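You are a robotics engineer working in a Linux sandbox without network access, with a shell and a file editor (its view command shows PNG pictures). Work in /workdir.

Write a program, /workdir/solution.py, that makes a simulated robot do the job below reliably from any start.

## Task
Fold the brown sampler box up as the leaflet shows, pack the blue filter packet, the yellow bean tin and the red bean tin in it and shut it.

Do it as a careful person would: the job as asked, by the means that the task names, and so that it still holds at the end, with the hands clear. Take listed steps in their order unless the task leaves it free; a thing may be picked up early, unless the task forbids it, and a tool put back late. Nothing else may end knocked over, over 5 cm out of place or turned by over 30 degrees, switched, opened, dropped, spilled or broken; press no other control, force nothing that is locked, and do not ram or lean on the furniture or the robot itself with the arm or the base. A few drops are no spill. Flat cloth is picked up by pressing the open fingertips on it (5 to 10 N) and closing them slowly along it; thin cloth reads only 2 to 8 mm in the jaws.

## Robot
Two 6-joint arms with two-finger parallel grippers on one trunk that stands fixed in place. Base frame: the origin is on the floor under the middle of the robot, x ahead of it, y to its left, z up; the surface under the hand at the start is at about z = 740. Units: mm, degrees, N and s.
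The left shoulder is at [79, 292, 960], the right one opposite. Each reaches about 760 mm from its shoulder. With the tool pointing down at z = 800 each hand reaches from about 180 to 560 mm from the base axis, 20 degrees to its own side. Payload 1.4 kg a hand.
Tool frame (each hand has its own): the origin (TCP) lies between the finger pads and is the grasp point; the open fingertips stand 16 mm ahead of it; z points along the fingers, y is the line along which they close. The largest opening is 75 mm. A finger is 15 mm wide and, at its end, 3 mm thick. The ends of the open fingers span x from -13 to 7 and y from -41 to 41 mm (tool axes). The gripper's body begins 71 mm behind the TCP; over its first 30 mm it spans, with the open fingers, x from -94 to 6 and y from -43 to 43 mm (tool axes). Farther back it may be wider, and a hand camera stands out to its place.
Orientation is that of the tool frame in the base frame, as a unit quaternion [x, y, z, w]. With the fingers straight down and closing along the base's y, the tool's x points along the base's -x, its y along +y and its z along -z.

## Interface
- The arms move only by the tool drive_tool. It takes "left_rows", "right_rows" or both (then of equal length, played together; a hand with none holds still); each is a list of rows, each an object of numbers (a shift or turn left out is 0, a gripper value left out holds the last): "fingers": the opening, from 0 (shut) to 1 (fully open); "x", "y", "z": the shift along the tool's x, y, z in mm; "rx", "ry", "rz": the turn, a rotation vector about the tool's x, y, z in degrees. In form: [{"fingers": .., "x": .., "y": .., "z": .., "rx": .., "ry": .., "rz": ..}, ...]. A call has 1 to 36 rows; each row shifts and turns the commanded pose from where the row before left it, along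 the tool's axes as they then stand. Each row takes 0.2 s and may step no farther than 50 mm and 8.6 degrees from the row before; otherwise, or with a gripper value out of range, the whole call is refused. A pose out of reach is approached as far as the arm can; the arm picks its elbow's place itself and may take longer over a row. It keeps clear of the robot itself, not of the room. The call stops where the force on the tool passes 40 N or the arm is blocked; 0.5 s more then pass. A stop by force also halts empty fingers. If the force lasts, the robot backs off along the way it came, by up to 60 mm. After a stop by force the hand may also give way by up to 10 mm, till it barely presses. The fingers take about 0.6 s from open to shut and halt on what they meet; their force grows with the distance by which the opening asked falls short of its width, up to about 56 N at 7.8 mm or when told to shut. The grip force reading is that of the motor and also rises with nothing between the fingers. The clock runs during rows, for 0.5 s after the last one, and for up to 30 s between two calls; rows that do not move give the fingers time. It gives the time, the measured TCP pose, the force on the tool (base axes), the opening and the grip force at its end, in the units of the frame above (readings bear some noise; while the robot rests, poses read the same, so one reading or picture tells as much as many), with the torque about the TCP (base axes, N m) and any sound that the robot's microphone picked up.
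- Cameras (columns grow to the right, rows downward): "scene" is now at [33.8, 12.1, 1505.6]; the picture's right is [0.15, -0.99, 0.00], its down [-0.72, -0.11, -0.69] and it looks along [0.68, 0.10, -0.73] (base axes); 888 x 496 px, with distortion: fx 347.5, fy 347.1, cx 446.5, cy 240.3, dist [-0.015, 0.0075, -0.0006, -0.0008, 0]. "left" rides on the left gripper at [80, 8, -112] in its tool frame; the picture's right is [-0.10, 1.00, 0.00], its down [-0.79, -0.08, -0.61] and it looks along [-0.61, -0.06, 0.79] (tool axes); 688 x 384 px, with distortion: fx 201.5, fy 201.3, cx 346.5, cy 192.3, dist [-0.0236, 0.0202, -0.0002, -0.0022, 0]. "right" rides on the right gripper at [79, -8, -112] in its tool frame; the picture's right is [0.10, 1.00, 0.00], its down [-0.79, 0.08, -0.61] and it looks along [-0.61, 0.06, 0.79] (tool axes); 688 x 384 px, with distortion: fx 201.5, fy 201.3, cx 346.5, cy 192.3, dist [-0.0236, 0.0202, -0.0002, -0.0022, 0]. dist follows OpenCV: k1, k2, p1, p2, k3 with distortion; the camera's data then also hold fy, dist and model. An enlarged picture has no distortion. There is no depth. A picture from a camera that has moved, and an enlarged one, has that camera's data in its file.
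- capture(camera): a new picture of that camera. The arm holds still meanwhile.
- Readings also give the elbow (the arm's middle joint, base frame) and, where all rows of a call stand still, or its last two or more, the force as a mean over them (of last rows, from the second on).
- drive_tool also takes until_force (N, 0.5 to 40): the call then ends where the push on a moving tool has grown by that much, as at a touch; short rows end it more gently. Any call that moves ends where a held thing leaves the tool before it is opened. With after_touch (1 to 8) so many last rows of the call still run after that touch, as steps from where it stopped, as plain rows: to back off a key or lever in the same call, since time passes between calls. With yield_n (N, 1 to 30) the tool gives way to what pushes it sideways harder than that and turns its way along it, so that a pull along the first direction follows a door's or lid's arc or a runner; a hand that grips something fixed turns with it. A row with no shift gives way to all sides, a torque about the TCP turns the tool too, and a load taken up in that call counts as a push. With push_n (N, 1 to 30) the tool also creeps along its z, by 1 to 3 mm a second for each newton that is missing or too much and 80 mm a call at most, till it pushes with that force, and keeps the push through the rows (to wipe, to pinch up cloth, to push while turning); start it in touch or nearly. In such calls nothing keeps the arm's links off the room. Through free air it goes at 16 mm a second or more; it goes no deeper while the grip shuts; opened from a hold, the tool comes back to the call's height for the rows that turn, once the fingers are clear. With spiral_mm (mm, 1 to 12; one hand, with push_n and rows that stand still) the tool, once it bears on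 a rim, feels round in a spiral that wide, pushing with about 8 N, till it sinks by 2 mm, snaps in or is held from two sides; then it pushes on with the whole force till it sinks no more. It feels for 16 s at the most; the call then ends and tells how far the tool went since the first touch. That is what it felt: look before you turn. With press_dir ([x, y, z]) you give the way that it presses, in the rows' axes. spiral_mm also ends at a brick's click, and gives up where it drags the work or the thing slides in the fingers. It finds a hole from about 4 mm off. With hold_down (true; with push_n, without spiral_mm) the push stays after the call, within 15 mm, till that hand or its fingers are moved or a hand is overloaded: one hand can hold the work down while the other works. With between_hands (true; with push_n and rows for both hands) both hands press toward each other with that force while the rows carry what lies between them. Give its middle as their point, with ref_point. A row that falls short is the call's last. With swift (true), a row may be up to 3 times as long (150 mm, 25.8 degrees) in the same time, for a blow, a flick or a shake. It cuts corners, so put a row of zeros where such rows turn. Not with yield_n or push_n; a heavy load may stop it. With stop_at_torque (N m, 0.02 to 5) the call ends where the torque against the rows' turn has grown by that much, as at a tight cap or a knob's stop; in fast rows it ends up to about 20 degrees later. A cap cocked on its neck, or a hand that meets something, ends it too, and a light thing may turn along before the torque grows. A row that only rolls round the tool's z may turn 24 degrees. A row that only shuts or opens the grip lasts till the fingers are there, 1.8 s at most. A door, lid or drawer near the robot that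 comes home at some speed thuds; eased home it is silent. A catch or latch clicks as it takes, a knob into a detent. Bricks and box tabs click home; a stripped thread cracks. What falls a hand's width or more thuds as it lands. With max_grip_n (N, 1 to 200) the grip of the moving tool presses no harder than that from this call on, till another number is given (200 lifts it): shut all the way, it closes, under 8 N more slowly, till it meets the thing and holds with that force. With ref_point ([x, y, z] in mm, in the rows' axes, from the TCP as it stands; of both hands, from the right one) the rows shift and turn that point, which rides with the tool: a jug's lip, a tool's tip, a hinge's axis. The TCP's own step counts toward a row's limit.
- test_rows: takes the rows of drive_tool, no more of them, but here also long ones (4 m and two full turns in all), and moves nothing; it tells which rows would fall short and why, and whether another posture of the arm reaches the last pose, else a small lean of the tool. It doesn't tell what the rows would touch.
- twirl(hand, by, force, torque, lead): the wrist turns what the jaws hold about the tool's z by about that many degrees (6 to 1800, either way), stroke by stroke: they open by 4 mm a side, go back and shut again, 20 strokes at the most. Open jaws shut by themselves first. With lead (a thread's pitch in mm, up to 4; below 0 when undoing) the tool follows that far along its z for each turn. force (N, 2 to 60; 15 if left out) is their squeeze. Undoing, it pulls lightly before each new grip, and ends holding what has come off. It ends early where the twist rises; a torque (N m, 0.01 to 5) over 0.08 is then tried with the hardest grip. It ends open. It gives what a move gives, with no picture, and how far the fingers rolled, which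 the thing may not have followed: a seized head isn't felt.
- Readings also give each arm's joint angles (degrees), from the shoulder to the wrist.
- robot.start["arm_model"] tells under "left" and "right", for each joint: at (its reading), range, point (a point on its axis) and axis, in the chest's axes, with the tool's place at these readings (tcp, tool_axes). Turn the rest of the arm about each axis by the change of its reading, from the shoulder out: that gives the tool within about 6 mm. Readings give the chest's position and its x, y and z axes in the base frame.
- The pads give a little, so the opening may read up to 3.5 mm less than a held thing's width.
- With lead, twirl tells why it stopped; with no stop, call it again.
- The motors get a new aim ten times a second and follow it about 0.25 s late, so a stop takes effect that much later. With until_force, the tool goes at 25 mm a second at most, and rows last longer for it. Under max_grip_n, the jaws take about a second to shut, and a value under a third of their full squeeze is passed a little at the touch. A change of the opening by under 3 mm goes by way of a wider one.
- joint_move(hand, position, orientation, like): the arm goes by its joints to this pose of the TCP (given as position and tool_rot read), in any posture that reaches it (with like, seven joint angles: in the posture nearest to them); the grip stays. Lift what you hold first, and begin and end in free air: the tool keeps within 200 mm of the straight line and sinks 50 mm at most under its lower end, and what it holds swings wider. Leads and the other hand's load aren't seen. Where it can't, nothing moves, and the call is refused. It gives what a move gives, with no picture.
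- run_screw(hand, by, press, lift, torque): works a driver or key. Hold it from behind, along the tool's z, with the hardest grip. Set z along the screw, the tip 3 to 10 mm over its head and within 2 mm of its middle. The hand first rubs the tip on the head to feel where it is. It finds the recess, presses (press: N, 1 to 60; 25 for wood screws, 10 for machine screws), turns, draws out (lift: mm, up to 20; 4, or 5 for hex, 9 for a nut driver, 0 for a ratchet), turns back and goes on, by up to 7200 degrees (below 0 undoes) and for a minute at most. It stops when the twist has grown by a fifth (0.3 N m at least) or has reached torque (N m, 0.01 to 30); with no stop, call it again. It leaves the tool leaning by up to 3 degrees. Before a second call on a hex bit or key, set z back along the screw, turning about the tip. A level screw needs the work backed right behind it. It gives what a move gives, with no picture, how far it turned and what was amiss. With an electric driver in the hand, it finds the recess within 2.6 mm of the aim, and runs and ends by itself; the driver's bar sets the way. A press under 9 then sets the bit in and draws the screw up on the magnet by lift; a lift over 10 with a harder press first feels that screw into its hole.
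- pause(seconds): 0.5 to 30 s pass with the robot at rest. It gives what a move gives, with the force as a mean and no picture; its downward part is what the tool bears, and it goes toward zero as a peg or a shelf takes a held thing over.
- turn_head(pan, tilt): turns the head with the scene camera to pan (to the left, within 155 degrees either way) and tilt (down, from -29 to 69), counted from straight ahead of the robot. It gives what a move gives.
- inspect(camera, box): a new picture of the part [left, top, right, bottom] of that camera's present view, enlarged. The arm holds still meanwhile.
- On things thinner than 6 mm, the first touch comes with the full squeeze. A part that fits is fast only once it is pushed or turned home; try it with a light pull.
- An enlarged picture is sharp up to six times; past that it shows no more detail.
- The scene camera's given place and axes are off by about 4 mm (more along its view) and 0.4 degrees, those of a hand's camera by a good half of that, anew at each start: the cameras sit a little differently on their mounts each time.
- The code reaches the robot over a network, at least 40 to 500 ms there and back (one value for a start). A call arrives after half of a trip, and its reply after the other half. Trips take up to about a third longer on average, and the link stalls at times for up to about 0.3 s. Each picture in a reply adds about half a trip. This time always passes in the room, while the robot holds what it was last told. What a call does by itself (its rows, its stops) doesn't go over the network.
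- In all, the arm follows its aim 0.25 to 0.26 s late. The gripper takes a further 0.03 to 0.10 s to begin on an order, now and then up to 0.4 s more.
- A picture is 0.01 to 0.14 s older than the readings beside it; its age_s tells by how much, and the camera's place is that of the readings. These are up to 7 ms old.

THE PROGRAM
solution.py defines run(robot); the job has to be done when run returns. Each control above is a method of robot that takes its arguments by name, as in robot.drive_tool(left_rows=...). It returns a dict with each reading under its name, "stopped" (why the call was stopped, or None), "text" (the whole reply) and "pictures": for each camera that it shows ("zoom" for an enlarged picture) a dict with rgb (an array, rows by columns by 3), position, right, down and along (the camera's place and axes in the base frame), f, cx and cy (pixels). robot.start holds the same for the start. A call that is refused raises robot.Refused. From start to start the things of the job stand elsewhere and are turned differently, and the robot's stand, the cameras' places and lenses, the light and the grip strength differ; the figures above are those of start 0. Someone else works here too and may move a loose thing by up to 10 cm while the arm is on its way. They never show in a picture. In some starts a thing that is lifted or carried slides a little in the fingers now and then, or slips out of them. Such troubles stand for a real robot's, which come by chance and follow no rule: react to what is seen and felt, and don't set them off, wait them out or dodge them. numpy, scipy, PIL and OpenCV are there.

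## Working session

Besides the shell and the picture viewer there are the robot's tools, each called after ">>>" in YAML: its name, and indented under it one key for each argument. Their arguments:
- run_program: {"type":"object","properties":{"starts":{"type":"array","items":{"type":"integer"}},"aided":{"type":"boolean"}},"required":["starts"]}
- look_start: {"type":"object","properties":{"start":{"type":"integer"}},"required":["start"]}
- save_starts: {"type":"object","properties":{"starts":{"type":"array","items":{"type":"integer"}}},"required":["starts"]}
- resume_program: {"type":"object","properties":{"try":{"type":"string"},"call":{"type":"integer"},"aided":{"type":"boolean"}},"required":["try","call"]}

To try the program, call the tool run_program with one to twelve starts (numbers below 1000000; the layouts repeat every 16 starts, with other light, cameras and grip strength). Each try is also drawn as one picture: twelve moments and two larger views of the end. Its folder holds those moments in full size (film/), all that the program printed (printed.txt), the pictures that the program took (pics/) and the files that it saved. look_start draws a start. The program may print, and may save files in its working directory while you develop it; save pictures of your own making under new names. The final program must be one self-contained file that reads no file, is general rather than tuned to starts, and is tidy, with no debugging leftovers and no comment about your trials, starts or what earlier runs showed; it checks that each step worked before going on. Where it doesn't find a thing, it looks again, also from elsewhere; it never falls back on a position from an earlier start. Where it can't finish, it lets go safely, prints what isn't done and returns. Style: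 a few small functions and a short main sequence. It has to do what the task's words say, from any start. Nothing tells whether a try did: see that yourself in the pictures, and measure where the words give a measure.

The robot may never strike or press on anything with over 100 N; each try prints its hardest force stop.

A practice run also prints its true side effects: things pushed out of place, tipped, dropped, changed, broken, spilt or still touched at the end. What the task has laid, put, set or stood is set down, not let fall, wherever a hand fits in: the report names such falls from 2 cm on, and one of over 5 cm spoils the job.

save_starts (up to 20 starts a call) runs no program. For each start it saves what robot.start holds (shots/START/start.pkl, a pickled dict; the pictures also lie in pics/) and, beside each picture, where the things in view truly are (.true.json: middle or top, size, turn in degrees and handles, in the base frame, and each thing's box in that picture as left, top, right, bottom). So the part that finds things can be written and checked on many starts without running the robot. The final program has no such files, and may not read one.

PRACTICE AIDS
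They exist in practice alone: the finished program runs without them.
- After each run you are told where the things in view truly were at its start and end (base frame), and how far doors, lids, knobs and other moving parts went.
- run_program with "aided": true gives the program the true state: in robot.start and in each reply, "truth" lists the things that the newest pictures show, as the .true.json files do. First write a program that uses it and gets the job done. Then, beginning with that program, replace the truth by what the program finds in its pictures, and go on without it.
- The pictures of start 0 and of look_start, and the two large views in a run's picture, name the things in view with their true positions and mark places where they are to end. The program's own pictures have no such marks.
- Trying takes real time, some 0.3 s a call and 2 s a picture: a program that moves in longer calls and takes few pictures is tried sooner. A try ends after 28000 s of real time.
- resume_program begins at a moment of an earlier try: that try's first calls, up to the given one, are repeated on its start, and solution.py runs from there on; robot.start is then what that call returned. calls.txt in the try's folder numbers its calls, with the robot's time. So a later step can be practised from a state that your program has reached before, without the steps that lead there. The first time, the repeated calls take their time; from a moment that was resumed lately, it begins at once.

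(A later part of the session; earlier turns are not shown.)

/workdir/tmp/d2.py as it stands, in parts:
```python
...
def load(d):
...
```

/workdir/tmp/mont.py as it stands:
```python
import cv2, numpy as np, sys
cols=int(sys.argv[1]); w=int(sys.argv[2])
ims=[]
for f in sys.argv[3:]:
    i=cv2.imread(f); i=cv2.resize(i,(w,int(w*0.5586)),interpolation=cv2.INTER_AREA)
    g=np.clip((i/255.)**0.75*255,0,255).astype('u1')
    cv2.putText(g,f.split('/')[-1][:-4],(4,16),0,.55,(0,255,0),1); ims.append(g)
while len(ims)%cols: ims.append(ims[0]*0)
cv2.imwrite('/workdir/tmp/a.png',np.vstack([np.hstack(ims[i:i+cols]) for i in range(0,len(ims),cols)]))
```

```bash
cd /workdir; sed -n '608,720p' runs/056_start66/log.txt | cut -c1-200
```

```text
670   GOOD red True 330 [387. -21.   0.] err [-0.4  0.4] -0 z 753
670 STEP shutting the lid 0 t 1110 real 2417 cpu 97
672    .press_on:5 l tip [ 0.2 81.  65.9] e [ 0.2 -1.   2.9] 0.3 F [0 0 0] w 0.1 g 41.7
673    .press_on:6 l tip [ 0.2 82.2 55.1] e [0.2 0.2 1.1] 0.1 F [-1 -1  0] w 0.1 g 41.8
674    .press_on:6 l tip [ 0.3 81.6 52.2] e [ 0.3 -0.4  0.2] 0.1 F [-2 -1  1] w 0.1 g 41.0
675    .press_on:6 l tip [ 0.2 82.  50.7] e [0.2 0.  0.7] 0.3 F [-1  0  0] w 0.1 g 40.9
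676    .press_on:6 l tip [-0.  81.5 50.3] e [-0.  -0.5  2.3] 0.4 F [0 1 3] w 0.1 g 41.4
677    .press_on:6 l tip [-0. 81. 50.] e [-0. -1.  4.] 0.8 F [-2  0  4] w 0.1 g 41.8
678    .press_on:6 l tip [-0.4 79.6 48.9] e [-0.4 -2.4  4.9] 1.3 F [-1  0  4] w 0.1 g 40.7
679    .press_on:7 l tip [ 0.9 80.8 49. ] e [ 0.9 -1.2  0.3] 0.5 F [ 0 -2  5] w 0.1 g 41.2
681   LOC q 0.64 moved 0.2 err [-0.9 -1.   0.5]
682    .push_lid:7 r tip [   0.8 -295.4  114.6] e [ 0.8 -0.2  0.8] 0.4 F [ 0 -1  1] w 0.0 g 44.3
683    .push_lid:8 r tip [ -1.3  34.8 120.9] e [-1.3  0.   1.4] 0.7 F [-4 -3  1] w 0.0 g 44.6
683 HOOK high finger
684    .tuck_lid:6 l tip [  0.2 102.3 121.4] e [-0.4 -0.3  0.3] 0.4 F [ 0  0 -2] w 0.1 g 41.1
685     PEEK L=61 flap=79 nwi=90 fwi=93
685 HOOK high finger
686    .tuck_lid:9 l tip [-0.4 68.2 95.2] e [-0.4 -0.4  2.3] 0.6 F [0 3 1] w 0.1 g 41.3
686    .tuck_lid:9 r tip [-1.2 40.2 98.9] e [-1.2 -3.3  0.4] 0.7 F [-1 -3  2] w 0.0 g 44.5
687     PEEK L=76 flap=79 nwi=90 fwi=93
688    .tuck_lid:9 l tip [ 0.5 68.7 85.2] e [ 0.5 -2.  17.5] 3.4 F [ 0 13 13] w 0.1 g 41.4
688    .tuck_lid:9 r tip [ 0.5 41.7 92.8] e [ 0.5 -7.1 16.6] 0.5 F [ 0 -9 20] w 0.0 g 44.4
689     PEEK L=80 flap=78 nwi=90 fwi=93
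689 TROUBLE the flap does not go in
690    .withdraw:8 r tip [  0.2  40.9 142.7] e [ 0.2  0.3 -2.4] 0.4 F [ 1  1 -2] w 0.0 g 44.7
692    .withdraw:8 l tip [ -1.1  92.4 126.5] e [-1.1 -1.2 -0.6] 0.4 F [ 0  0 -2] w 0.1 g 41.5
695   SEE F=90 T=81 I=99 B=45 L=44 flap=78 nw=88 nfe=88 nbe=84 nwi=92 fw=91 ffe=87 fbe=91 fwi=93 | q 0.58 true L 44 | [384.   4.] 1 moved [-1.6 -0.5  0.1] err [-1.5 -0.5  0.6]
695 STEP shutting the lid 1 t 1140 real 2490 cpu 100
697    .press_on:5 l tip [-0.1 81.9 64.8] e [-0.1 -0.1  1.8] 0.4 F [0 0 1] w 0.1 g 41.3
698    .press_on:6 l tip [-1.  81.6 55.3] e [-1.  -0.4  1.3] 0.3 F [-2  1  1] w 0.1 g 41.6
699    .press_on:6 l tip [-0.6 81.1 52.8] e [-0.6 -0.9  0.8] 0.3 F [-2  0  0] w 0.1 g 41.2
700    .press_on:6 l tip [-0.7 81.2 50.7] e [-0.7 -0.8  0.7] 0.1 F [-2  0  3] w 0.1 g 41.9
701    .press_on:6 l tip [-0.6 80.6 50.4] e [-0.6 -1.4  2.4] 0.5 F [-1  0  4] w 0.1 g 41.6
702    .press_on:6 l tip [-0.6 79.8 49.9] e [-0.6 -2.2  3.9] 0.9 F [-1  1  3] w 0.1 g 41.3
703    .press_on:6 l tip [-0.4 78.7 50. ] e [-0.4 -3.3  6. ] 1.3 F [-1  1  6] w 0.1 g 41.1
704    .press_on:7 l tip [ 0.6 80.5 48.9] e [ 0.6 -1.5 -0.8] 0.3 F [ 0 -2  5] w 0.1 g 41.4
705    .travel:3 r tip [-144.7 -480.5  259.7] e [ 0.7  0.2 -0.3] 0.3 F [-2  2 -2] w 0.0 g 44.4
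707   LOC q 0.65 moved 0.4 err [-1.4 -0.2  0.7]
708    .push_lid:7 r tip [   0.6 -162.7  181.9] e [ 0.6 -1.5  0.9] 0.1 F [3 0 1] w 0.0 g 44.7
709   TEXT ['stopped in row 20 (right hand): the force on the tool passed its limit at 40 N (the readings are from after the stop); the commanded pose is now the measured one']
709    .push_lid:8 r tip [ -5.8  13.3 153.9] e [0. 0. 0.] 0.0 F [-1 -2  3] w 0.0 g 44.7
709 TROUBLE stopped in row 20 (right hand): the force on the tool passed its limit at 40 N (the readings are from after the stop); the commanded pose is now the m
710    .withdraw:6 l tip [ 1.2 90.6 35.9] e [  1.    9.  -13.7] 4.3 F [0 0 2] w 0.1 g 41.3
711    .withdraw:8 r tip [ -5.9   7.  219.7] e [-0.5  1.6 -3.2] 0.3 F [-5 -4 -2] w 0.0 g 44.7
713    .let_go:7 l tip [-18.3 195.3 154.4] e [ 0.1 -2.  -1. ] 0.7 F [ 0 -1 -2] w 0.1 g 41.4
716   SEE F=90 T=81 I=99 B=43 L=31 flap=78 nw=88 nfe=88 nbe=84 nwi=92 fw=91 ffe=87 fbe=91 fwi=93 | q 0.49 true L 38 | [379.4  45.5] 2 moved [-1.7 -3.8  0.7] err [-1.  -1.1  0.4]
716 STEP shutting the lid 2 t 1166 real 2542 cpu 102
718    .press_on:5 l tip [-0.3 81.9 64.6] e [-0.3 -0.1  1.6] 0.6 F [0 0 1] w 0.1 g 41.3
719    .press_on:6 l tip [-0.9 81.8 55. ] e [-0.9 -0.2  1. ] 0.5 F [0 0 2] w 0.1 g 41.8
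720    .press_on:6 l tip [-0.5 82.  53.6] e [-0.5  0.   1.6] 0.5 F [-1  0  2] w 0.1 g 41.9
721    .press_on:6 l tip [-0.4 81.6 51.2] e [-0.4 -0.4  1.2] 0.5 F [1 0 0] w 0.1 g 41.1
722    .press_on:6 l tip [-0.5 82.1 50.2] e [-0.5  0.1  2.2] 0.5 F [0 0 3] w 0.1 g 41.4
723    .press_on:6 l tip [-1.1 80.5 49.4] e [-1.1 -1.5  3.4] 0.8 F [-2  0  3] w 0.1 g 41.3
724    .press_on:6 l tip [-0.9 79.1 49.6] e [-0.9 -2.9  5.6] 1.4 F [-1  1  5] w 0.1 g 41.2
725    .press_on:7 l tip [ 0.9 81.3 49.1] e [ 0.9 -0.7 -0.1] 0.6 F [ 2 -2  6] w 0.1 g 41.3
727   LOC q 0.56 moved 1.0 err [-2.  -1.2  0.4]
728    .push_lid:7 r tip [   2.3 -207.8  173.6] e [ 2.3 -0.9  0.6] 0.1 F [-1  0  2] w 0.0 g 44.5
729   TEXT ['stopped in row 22 (right hand): the force on the tool passed its limit at 49 N (the readings are from after the stop); the commanded pose is now the measured one']
729    .push_lid:8 r tip [ -7.3 -19.6 172.6] e [0. 0. 0.] 0.0 F [-3 -3  4] w 0.0 g 44.6
729 TROUBLE stopped in row 22 (right hand): the force on the tool passed its limit at 49 N (the readings are from after the stop); the commanded pose is now the m
730    .withdraw:6 l tip [ 2.2 82.  49.1] e [ 1.2 -0.1 -0.2] 0.0 F [ 2 -1  7] w 0.1 g 40.8
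731    .withdraw:8 r tip [ -5.1 -23.1 238.8] e [ 1.9  2.4 -3.3] 4.6 F [6 3 2] w 0.0 g 44.5
733    .let_go:7 l tip [-17.9 197.9 152.5] e [-0.9  0.  -2.4] 0.4 F [ 0  0 -1] w 0.1 g 41.3
736   SEE F=90 T=81 I=99 B=55 L=37 flap=78 nw=88 nfe=88 nbe=84 nwi=92 fw=91 ffe=87 fbe=91 fwi=93 | q 0.42 true  | [379.   45.9] 2 moved [-2.4  0.5  0.1] err [-1.4 -0.7  0.5]
736 STEP shutting the lid 3 t 1192 real 2595 cpu 104
738    .press_on:5 l tip [-0.4 80.4 65.3] e [-0.4 -1.6  2.3] 0.3 F [-2  0  1] w 0.1 g 41.5
739    .press_on:6 l tip [-1.3 81.7 56.3] e [-1.3 -0.3  2.3] 0.4 F [ 0 -1  2] w 0.1 g 41.0
740    .press_on:6 l tip [-0.7 81.4 54. ] e [-0.7 -0.6  2. ] 0.3 F [-2  0  1] w 0.1 g 41.4
741    .press_on:6 l tip [-0.9 81.3 51.5] e [-0.9 -0.7  1.5] 0.4 F [-1  0  2] w 0.1 g 41.8
742    .press_on:6 l tip [-0.5 81.7 50.2] e [-0.5 -0.3  2.2] 0.4 F [-3  0  2] w 0.1 g 40.9
743    .press_on:6 l tip [-0.8 80.5 49.6] e [-0.8 -1.5  3.6] 0.9 F [-1  0  4] w 0.1 g 40.9
744    .press_on:6 l tip [-1.5 79.5 49.2] e [-1.5 -2.5  5.2] 1.2 F [0 1 4] w 0.1 g 41.8
745    .press_on:7 l tip [-0.4 81.1 48.5] e [-0.4 -0.9 -0.4] 0.4 F [ 0 -1  6] w 0.1 g 41.0
746    .travel:3 r tip [-149.1 -520.6  260.2] e [ 0.7 -0.2  0.2] 0.5 F [-2  2 -2] w 0.0 g 44.8
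748   LOC q 0.49 moved 1.2 err [-2.7 -0.8  0.5]
749    .push_lid:7 r tip [  -0.8 -147.   188.3] e [-0.8 -0.9  0.5] 0.4 F [3 1 1] w 0.0 g 44.8
750   TEXT ['stopped in row 14 (right hand): the force on the tool passed its limit at 50 N (the readings are from after the stop); the commanded pose is now the measured one']
750    .push_lid:8 r tip [ -6.4 -21.4 170.6] e [0. 0. 0.] 0.0 F [-3 -4  3] w 0.0 g 44.4
750 TROUBLE stopped in row 14 (right hand): the force on the tool passed its limit at 50 N (the readings are from after the stop); the commanded pose is now the m
751    .withdraw:6 l tip [ 0.7 81.2 48.9] e [-0.5 -0.8 -0.1] 0.4 F [-1 -1  7] w 0.1 g 41.1
752    .withdraw:8 r tip [ -6.  -24.4 236.1] e [ 0.2  2.5 -4. ] 4.3 F [0 1 0] w 0.0 g 44.1
754    .let_go:7 l tip [-17.6 197.6 154.7] e [-0.7 -0.2  0.1] 0.3 F [-1 -1  0] w 0.1 g 41.8
757   SEE F=90 T=81 I=99 B=57 L=35 flap=78 nw=88 nfe=88 nbe=84 nwi=92 fw=91 ffe=87 fbe=91 fwi=93 | q 0.41 true  | [378.9  46.1] 2 moved [-1.9  0.4 -0.2] err [-0.5 -0.5  0.3]
757 GIVEUP shutting the lid
```

View /workdir/runs/056_start66/film.png

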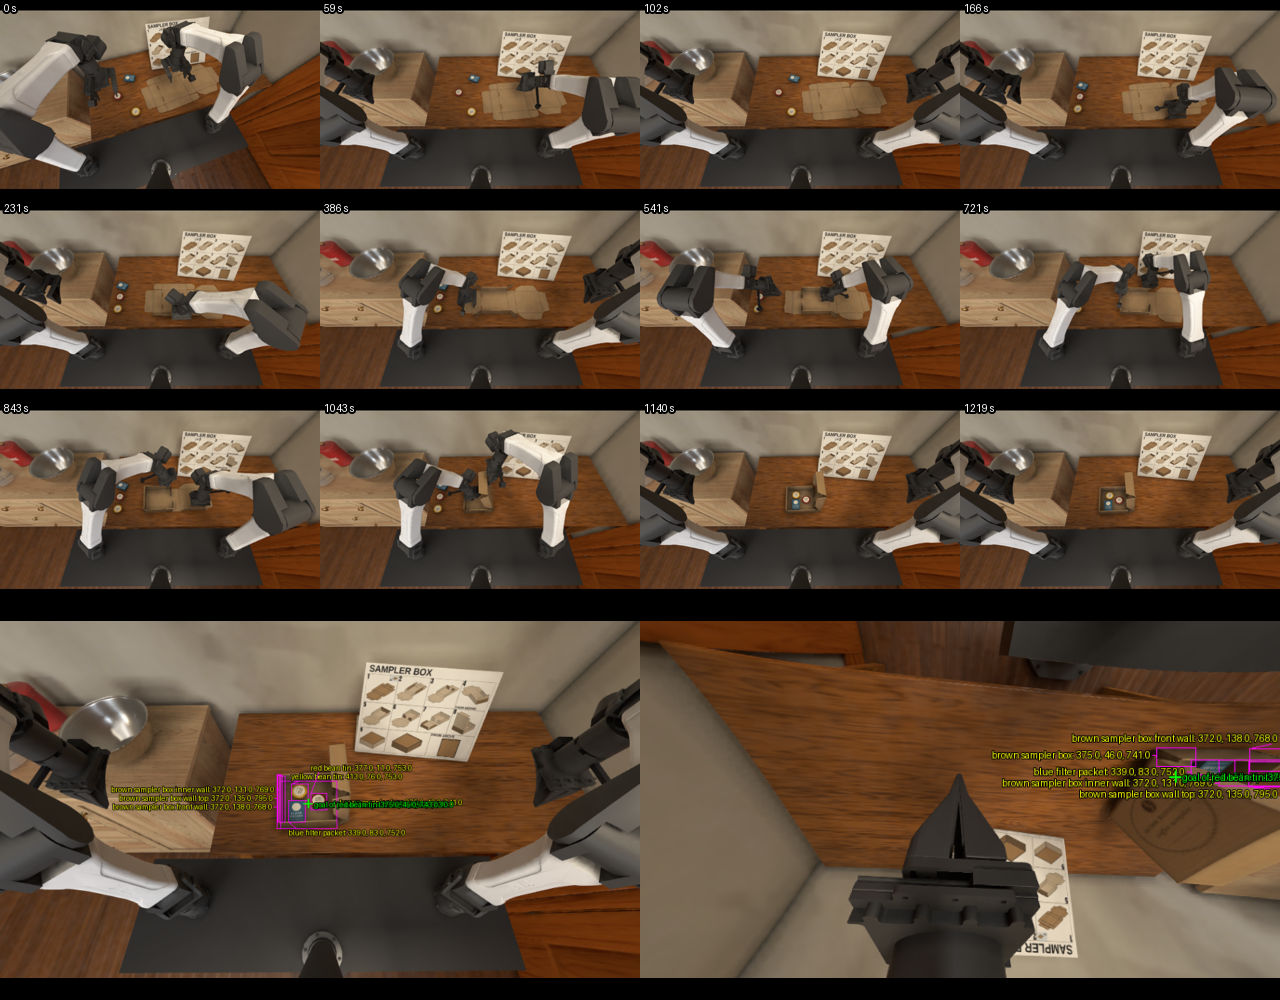

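View /workdir/runs/056_start63/film.png

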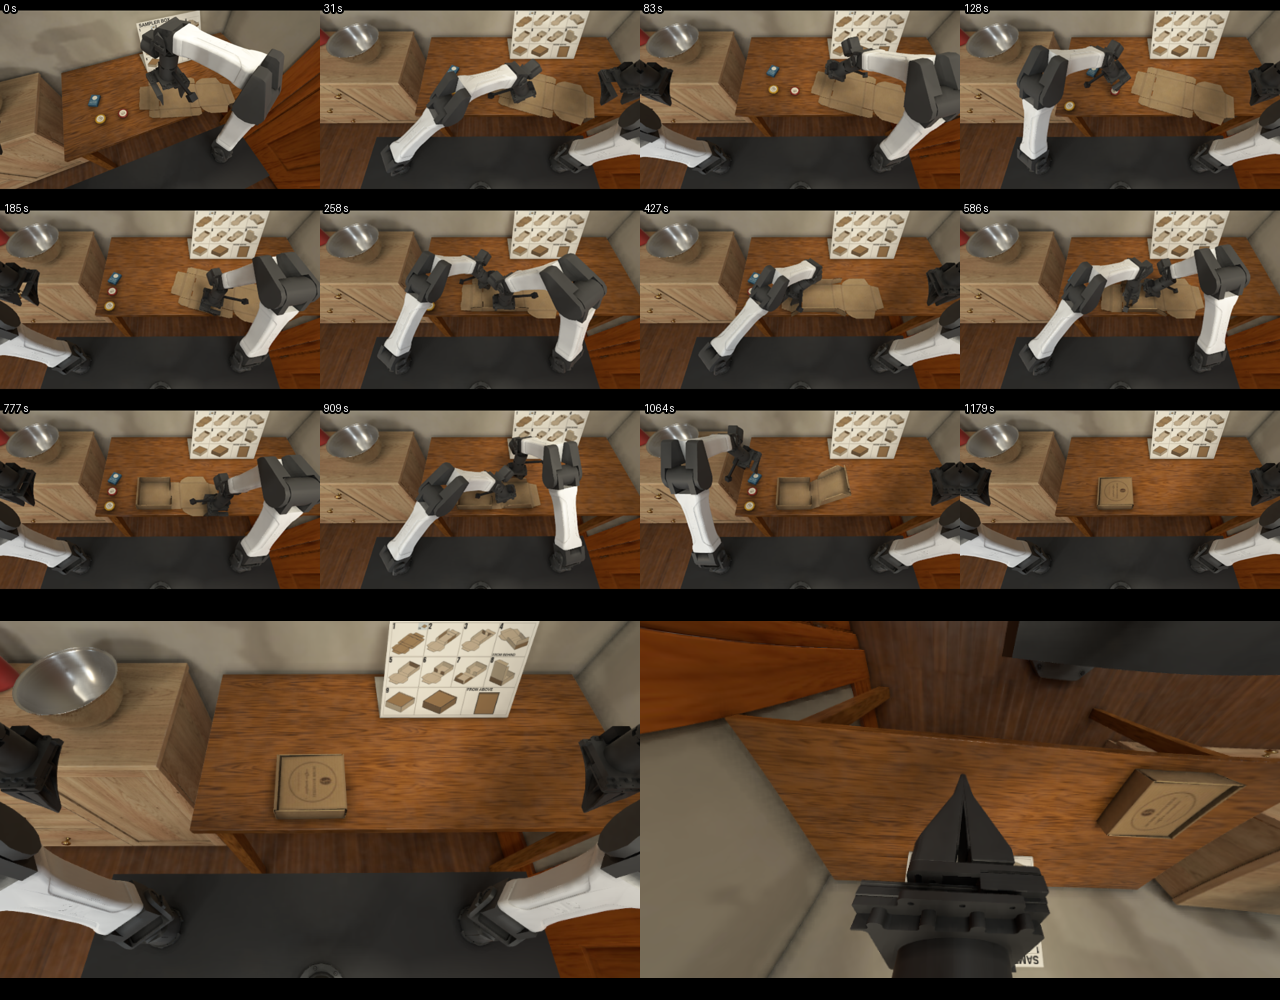

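```bash
cd /workdir; ls runs/056_start63 runs/056_start63/film | head -40; grep -n "force on the tool" runs/056*/log.txt | grep TEXT | cut -c1-120; grep -h "TROUBLE" runs/056*/log.txt | cut -d' ' -f2- | cut -c1-70 | sort | uniq -c
```

```text
runs/056_start63:
calls.txt
film
film.png
log.txt
pics
printed.txt
rec.pkl
solution.py

runs/056_start63/film:
00_0s.png
01_31s.png
02_83s.png
03_128s.png
04_185s.png
05_258s.png
06_427s.png
07_586s.png
08_777s.png
09_909s.png
10_1064s.png
11_1179s.png
runs/056_start61/log.txt:125:150   TEXT ['stopped in row 1 (left hand): the force on the tool passed its limit at 40 N (
runs/056_start61/log.txt:147:176   TEXT ['stopped in row 1 (left hand): the force on the tool passed its limit at 40 N (
runs/056_start62/log.txt:411:455   TEXT ['stopped in row 1 (right hand): the force on the tool passed its limit at 40 N 
runs/056_start62/log.txt:427:468   TEXT ['stopped in row 1 (right hand): the force on the tool passed its limit at 40 N 
runs/056_start66/log.txt:312:351   TEXT ['stopped in row 10 (left hand): the force on the tool passed its limit at 44 N 
runs/056_start66/log.txt:647:709   TEXT ['stopped in row 20 (right hand): the force on the tool passed its limit at 40 N
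runs/056_start66/log.txt:665:729   TEXT ['stopped in row 22 (right hand): the force on the tool passed its limit at 49 N
runs/056_start66/log.txt:684:750   TEXT ['stopped in row 14 (right hand): the force on the tool passed its limit at 50 N
runs/056_start70/log.txt:161:184   TEXT ['stopped in row 1 (left hand): the force on the tool passed its limit at 40 N (
runs/056_start70/log.txt:418:464   TEXT ['stopped in row 1 (right hand): the force on the tool passed its limit at 40 N 
runs/056_start70/log.txt:434:477   TEXT ['stopped in row 1 (right hand): the force on the tool passed its limit at 40 N 
runs/056_start75/log.txt:118:142   TEXT ['stopped in row 1 (left hand): the force on the tool passed its limit at 40 N (
      4 TROUBLE stopped in row 1 (right hand): the force on the tool passed it
      1 TROUBLE stopped in row 10 (left hand): the force on the tool passed it
      1 TROUBLE stopped in row 14 (right hand): the force on the tool passed i
      1 TROUBLE stopped in row 20 (right hand): the force on the tool passed i
      1 TROUBLE stopped in row 22 (right hand): the force on the tool passed i
      1 TROUBLE the blue filter packet is not under the hand
      2 TROUBLE the blue filter packet is out of reach
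      1 TROUBLE the far wing is not in the fingers
      2 TROUBLE the flap does not go in
      2 TROUBLE the red bean tin is not in the fingers
```

```bash
cd /workdir; python3 - <<'E'
from PIL import Image
import glob,pickle
ims=[]
for s in (61,62,63,64,65,67,68,69,70,75,91):
    f=sorted(glob.glob(f'runs/056_start{s}/pics/*zoom*.png'))
    ims.append(f[-1] if f else None)
print(ims[:3])
W=420;out=Image.new('RGB',(W*4,300*3))
for i,f in enumerate(ims):
    im=Image.open(f).convert('RGB');im.thumbnail((W,300));out.paste(im,((i%4)*W,(i//4)*300))
out.save('tmp/a.png')
E
sed -n '120,128p' runs/056_start61/log.txt | cut -c1-170; sed -n '404,414p' runs/056_start62/log.txt | cut -c1-170
```

```text
['runs/056_start61/pics/737_zoom.png', 'runs/056_start62/pics/787_zoom.png', 'runs/056_start63/pics/717_zoom.png']
145    .press_on:6 l tip [44.2 49.6  3.4] e [-0.8  0.3  1.4] 0.3 F [-3  1  2] w 0.1 g 25.8
146    .press_on:6 l tip [43.8 49.6  2.6] e [-1.2  0.3  2.5] 0.4 F [-2  1  3] w 0.1 g 25.3
147    .press_on:6 l tip [44.1 49.3  1.2] e [-0.9  0.1  3.2] 0.4 F [-1  1  4] w 0.1 g 26.0
148    .press_on:6 l tip [44.3 48.8  2.9] e [-0.7 -0.5  6.9] 0.3 F [-2  2  9] w 0.1 g 25.3
149    .press_on:7 l tip [43.5 49.8  3.2] e [-1.5  0.5  0.3] 0.4 F [ 0  0 22] w 0.1 g 25.9
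150   TEXT ['stopped in row 1 (left hand): the force on the tool passed its limit at 40 N (the readings are from after the stop); the commanded pose is now the measured o
151    .overbend:10 r tip [-88.1 -56.2  37.3] e [-1.6 -1.2 -2.1] 0.2 F [-1  1 -1] w 27.5 g 0.3
152    .overbend:11 r tip [-45.8 -53.5  11.5] e [-7.7  1.5 -6. ] 1.8 F [-6 -1  6] w 28.1 g 1.8
154    .overbend:14 r tip [-87.1 -54.2  96.7] e [-0.6  0.8 -2.7] 0.4 F [ 0  0 -2] w 27.7 g 0.0
448 STEP lifting the near wing 1 t 939 real 1984 cpu 77
448   STANCE -1 0 22
450   LOC q 0.77 moved 0.1 err [-0.8 -0.9 -0.1]
451    .pinch:12 r tip [ -96.7 -264.7    8.8] e [-0.5  0.3  0.4] 0.4 F [0 0 2] w 74.8 g 0.0
452    .pinch:13 r tip [ -95.7 -264.7   -1. ] e [0.5 0.3 0.5] 0.3 F [-1  0  1] w 74.8 g 0.0
453    .pinch:13 r tip [ -95.5 -265.1   -1.2] e [ 0.7 -0.1  2.4] 0.3 F [-3 -2  9] w 74.7 g 0.0
454    .pinch:13 r tip [ -95.  -265.9   -1.3] e [ 1.2 -0.9 -0.1] 0.5 F [ 1 -2 21] w 74.7 g 0.1
455   TEXT ['stopped in row 1 (right hand): the force on the tool passed its limit at 40 N (the readings are from after the stop); the commanded pose is now the measured 
455    .pinch:14 r tip [ -94.7 -264.5   -1.2] e [0. 0. 0.] 0.0 F [ 1 -1  5] w 71.5 g 0.8
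455 TROUBLE stopped in row 1 (right hand): the force on the tool passed its limit at 40 N (the readings are from after the stop); the commanded pose is now the me
456    .withdraw:8 r tip [-100.2 -263.4   65.9] e [-4.2  1.3 -2.8] 0.9 F [ 1  1 -1] w 74.4 g 0.0
```

View /workdir/tmp/a.png

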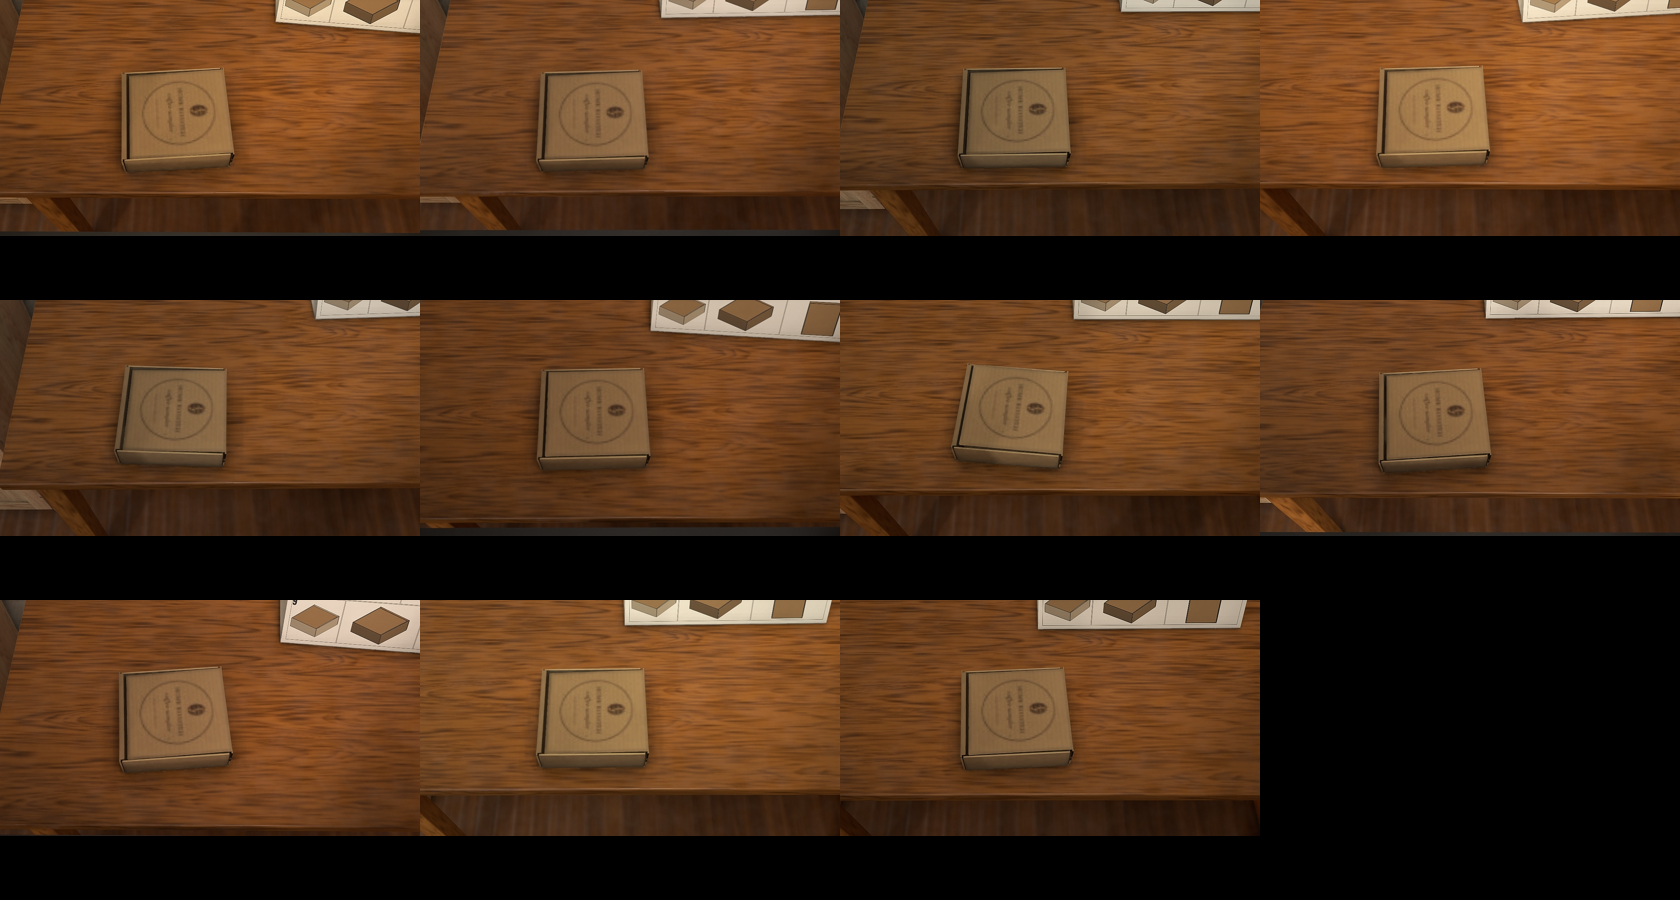

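```bash
cd /workdir; sed -n '/^class Bot/,$p' src/a_arm.py; sed -n '149,151p' runs/056_start61/calls.txt | cut -c1-400
```

```text
class Bot:
    """The robot's moves, in true poses."""

    def __init__(self, robot):
        self.robot = robot
        self.reading = robot.start
        self.arms = {hand: Arm(hand, robot.start) for hand in SIDE}
        self.clicks = 0

    def call(self, control, **arguments):
        try:
            reply = getattr(self.robot, control)(**arguments)
        except self.robot.Refused as refusal:
            raise Trouble(f"{control} was refused: {refusal}") from None
        if "left_position" in reply:
            self.reading = reply
        self.clicks += "".join(re.findall(r"heard:.*", reply["text"])).count("click")
        return reply

    def pose(self, hand):
        wrench = np.r_[self.reading[hand + "_ft_force"], self.reading[hand + "_torque"]]
        return self.arms[hand].true_pose(read_pose(self.reading, hand), wrench * (norm(wrench[:3]) > 5))

    def goal(self, hand):
        return self.arms[hand].goal.pose

    def width(self, hand):
        return self.reading[hand + "_grip_width"]

    def miss(self, hand):
        """How far the fingertips are from where they should be."""
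        return norm(apply(self.pose(hand), TIP) - apply(self.goal(hand), TIP))

    def go(self, step=30, turn=8, grip=None, **ways):
        """Play a way for one hand or both. Raises Trouble if a hand is stopped or cannot get there."""
        plans = {hand: self.arms[hand].plan(way, step, turn) for hand, way in ways.items()}
        options = {} if grip is None else {"max_grip_n": float(grip)}
        total, done, hitches = max(map(len, plans.values())), 0, 0
        while done < total:
            rows, ends = self.batch(plans, done, total)
            reply = self.call("drive_tool", **rows, **options)
            why, done = reply["stopped"] or "", ends[-1]
            if not why and "out of reach" not in reply["text"]:
                continue
            for hand in SIDE if why else list(plans):
                plans.setdefault(hand, [(self.arms[hand].sent, None)])
                self.arms[hand].sent = read_pose(reply, hand)
                self.arms[hand].plate += 4 * ("robot's body" in reply["text"])
            row = re.search(r"row (\d+)", why)
            done = min(ends[min(int(row[1]), len(ends)) - 1] if row else done, total - 1)
            hitches += 1 if why else 3
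            if hitches > 5 or ("left the tool" not in why and any(hand + " hand" in why for hand in ways)):
                for hand in ways:
                    self.arms[hand].goal = aim(self.pose(hand))
                raise Trouble(why or "a hand fell short")

    def batch(self, plans, done, total):
        """One call's worth of rows, and for each row the number of stations that it completes."""
        rows, ends = {hand + "_rows": [] for hand in plans}, []
        while done < total and len(ends) < 30:
            stations = {hand: plan[min(done, len(plan) - 1)] for hand, plan in plans.items()}
            count = 1 + int(max(max(np.divide(apart(self.arms[hand].sent, pose), (49, 8.5)))
                                for hand, (pose, _) in stations.items()))
            for hand, (pose, width) in stations.items():
                rows[hand + "_rows"] += self.arms[hand].rows(pose, width, count)
            done += 1
            ends += [done] * count
        return rows, ends

    def lift(self, hand, height):
        """Bring the fingertips up to at least this height over the table."""
        short = TABLE + height - apply(self.goal(hand), TIP)[2]
        if short > 5:
            self.go(**{hand: raised(self.goal(hand), short)})

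    def travel(self, hand, pose, height):
        """Go to above the pose, keeping the fingertips this high over the table."""
        arm = self.arms[hand]
        self.lift(hand, height)
        pose = arm.within_reach(raised(pose, max(0, TABLE + height - apply(pose, TIP)[2])))
        sent, q = arm.command(pose)
        try:
            reply = self.call("joint_move", hand=hand, position=sent[:3, 3].tolist(), like=np.insert(q, 2, 0).tolist(),
                              orientation=Rotation.from_matrix(sent[:3, :3]).as_quat().tolist())
        except Trouble:
            return self.go(**{hand: pose})
        arm.sent, arm.goal = sent, aim(pose)
        if reply["stopped"]:
            arm.sent, arm.goal = read_pose(reply, hand), aim(self.pose(hand))
            raise Trouble(reply["stopped"])

    def land(self, hand, pose):
        """Feel downward for the surface under the pose; gives how much higher than thought it is."""
        for depth in range(3, 14, 2):
            self.go(**{hand: raised(pose, -depth)}, step=4)
            if self.reading[hand + "_ft_force"][2] > 5:
                break
        return self.pose(hand)[2, 3] - pose[2, 3]

    def let_go(self, hand):
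        """End a hold and lift the hand off the work."""
        arm, pose = self.arms[hand], self.goal(hand)
        if arm.holding:
            opening = [35, 35] if arm.holding == "clamp" else []
            behind = raised(pose, 80) if opening else shifted(raised(pose, 6), -85 * pose[:3, 2])
            arm.holding = None
            self.go(**{hand: [pose, *opening, behind, shifted(behind, [-20, 50 * arm.side, 45])]},
                    step=40, grip=FULL_GRIP)

    def park(self, hand):
        self.let_go(hand)
        if apart(self.goal(hand), REST[hand])[0] > 20:
            self.travel(hand, REST[hand], 110)

    def withdraw(self, hand):
        """Free a hand from wherever it was stopped, while the other one keeps the box still."""
        pose, width, other = self.goal(hand), self.width(hand), self.arms[OTHER[hand]]
        if self.arms[hand].holding or apply(pose, TIP)[2] > TABLE + 230:
            return
        if other.holding:
            self.go(**{OTHER[hand]: other.goal})
        opening = 0 if width < 1.2 else 75 if width < 44 else width + 11
        self.go(**{hand: [pose, opening, opening, shifted(pose, -30 * pose[:3, 2] + [0, 0, 40])]}, grip=FULL_GRIP)

    def back_off(self):
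        """Let go of whatever is held and park the hands, the one that steadies the box last."""
        for hand in sorted(("right", "left"), key=lambda hand: bool(self.arms[hand].holding)):
            for _ in range(3):
                try:
                    self.withdraw(hand)
                    self.park(hand)
                    break
                except Trouble:
                    self.arms[hand].holding = None

149 234.0 s drive_tool
150 234.9 s drive_tool
151 235.9 s drive_tool
```

```bash
cd /workdir; python3 - <<'E'
import pickle
R=pickle.load(open('runs/056_start66/rec.pkl','rb'))
for r in R:
    if r['n']>668 and r['cam']=='scene':
        print(r['n'],' '.join('%s=%.0f'%(t['name'][18:],t['now']) for t in r['truth'] if 'now' in t))
E
ls runs/056_start66/pics | tail -22 | tr '\n' ' '; python3 tmp/mont.py 2 800 runs/056_start66/pics/695_zoom.png runs/056_start66/pics/716_zoom.png runs/056_start66/pics/736_zoom.png runs/056_start66/pics/757_zoom.png
```

```text
670 lid flap=79 right lid wing=90 lid=-0 left lid wing=93
681 wall top=82 inner wall=97 front wall=90 lid flap=79 left front ear=90 right front ear=90 left side=91 right side=89 lid=-0 left lid wing=93 right lid wing=90
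694 right lid wing=90 lid flap=74 lid=44
695 right lid wing=90 lid flap=74 lid=44
707 wall top=82 inner wall=97 front wall=90 left front ear=90 right front ear=90 lid flap=74 left side=91 right side=89 lid=44 left lid wing=92 right lid wing=90
715 lid flap=75 right lid wing=92 lid=38 wall top=82 right front ear=90 front wall=90 inner wall=97
716 lid flap=75 right lid wing=92 lid=38 wall top=82 right front ear=90 front wall=90 inner wall=97
727 wall top=82 inner wall=97 front wall=90 left front ear=90 right front ear=90 lid flap=75 left side=91 right side=90 lid=38 left lid wing=91 right lid wing=92
735 wall top=82 right front ear=90 front wall=90 inner wall=97 right lid wing=91
736 wall top=82 right front ear=90 front wall=90 inner wall=97 right lid wing=91
748 wall top=82 inner wall=97 front wall=90 left front ear=90 right front ear=90 lid flap=75 left side=91 right side=90 lid=45 right lid wing=91 left lid wing=90
756 wall top=82 right front ear=90 front wall=90 inner wall=97
757 wall top=82 right front ear=90 front wall=90 inner wall=97
746_scene.json 746_scene.png 747_zoom.json 747_zoom.png 759_zoom.json 759_zoom.png 767_scene.json 767_scene.png 768_zoom.json 768_zoom.png 779_zoom.json 779_zoom.png 787_scene.json 787_scene.png 788_zoom.json 788_zoom.png 800_zoom.json 800_zoom.png 808_scene.json 808_scene.png 809_zoom.json 809_zoom.png [ WARN:0@0.021] global loadsave.cpp:275 findDecoder imread_('runs/056_start66/pics/695_zoom.png'): can't open/read file: check file path/integrity
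Traceback (most recent call last):
  File "/workdir/tmp/mont.py", line 5, in <module>
    i=cv2.imread(f); i=cv2.resize(i,(w,int(w*0.5586)),interpolation=cv2.INTER_AREA)
                       ~~~~~~~~~~^^^^^^^^^^^^^^^^^^^^^^^^^^^^^^^^^^^^^^^^^^^^^^^^^^
cv2.error: OpenCV(4.12.0) /io/opencv/modules/imgproc/src/resize.cpp:4208: error: (-215:Assertion failed) !ssize.empty() in function 'resize'
```

```bash
cd /workdir; p=runs/056_start66/pics; python3 tmp/mont.py 2 800 $p/747_zoom.png $p/768_zoom.png $p/788_zoom.png $p/809_zoom.png
```

```text
(no output)
```

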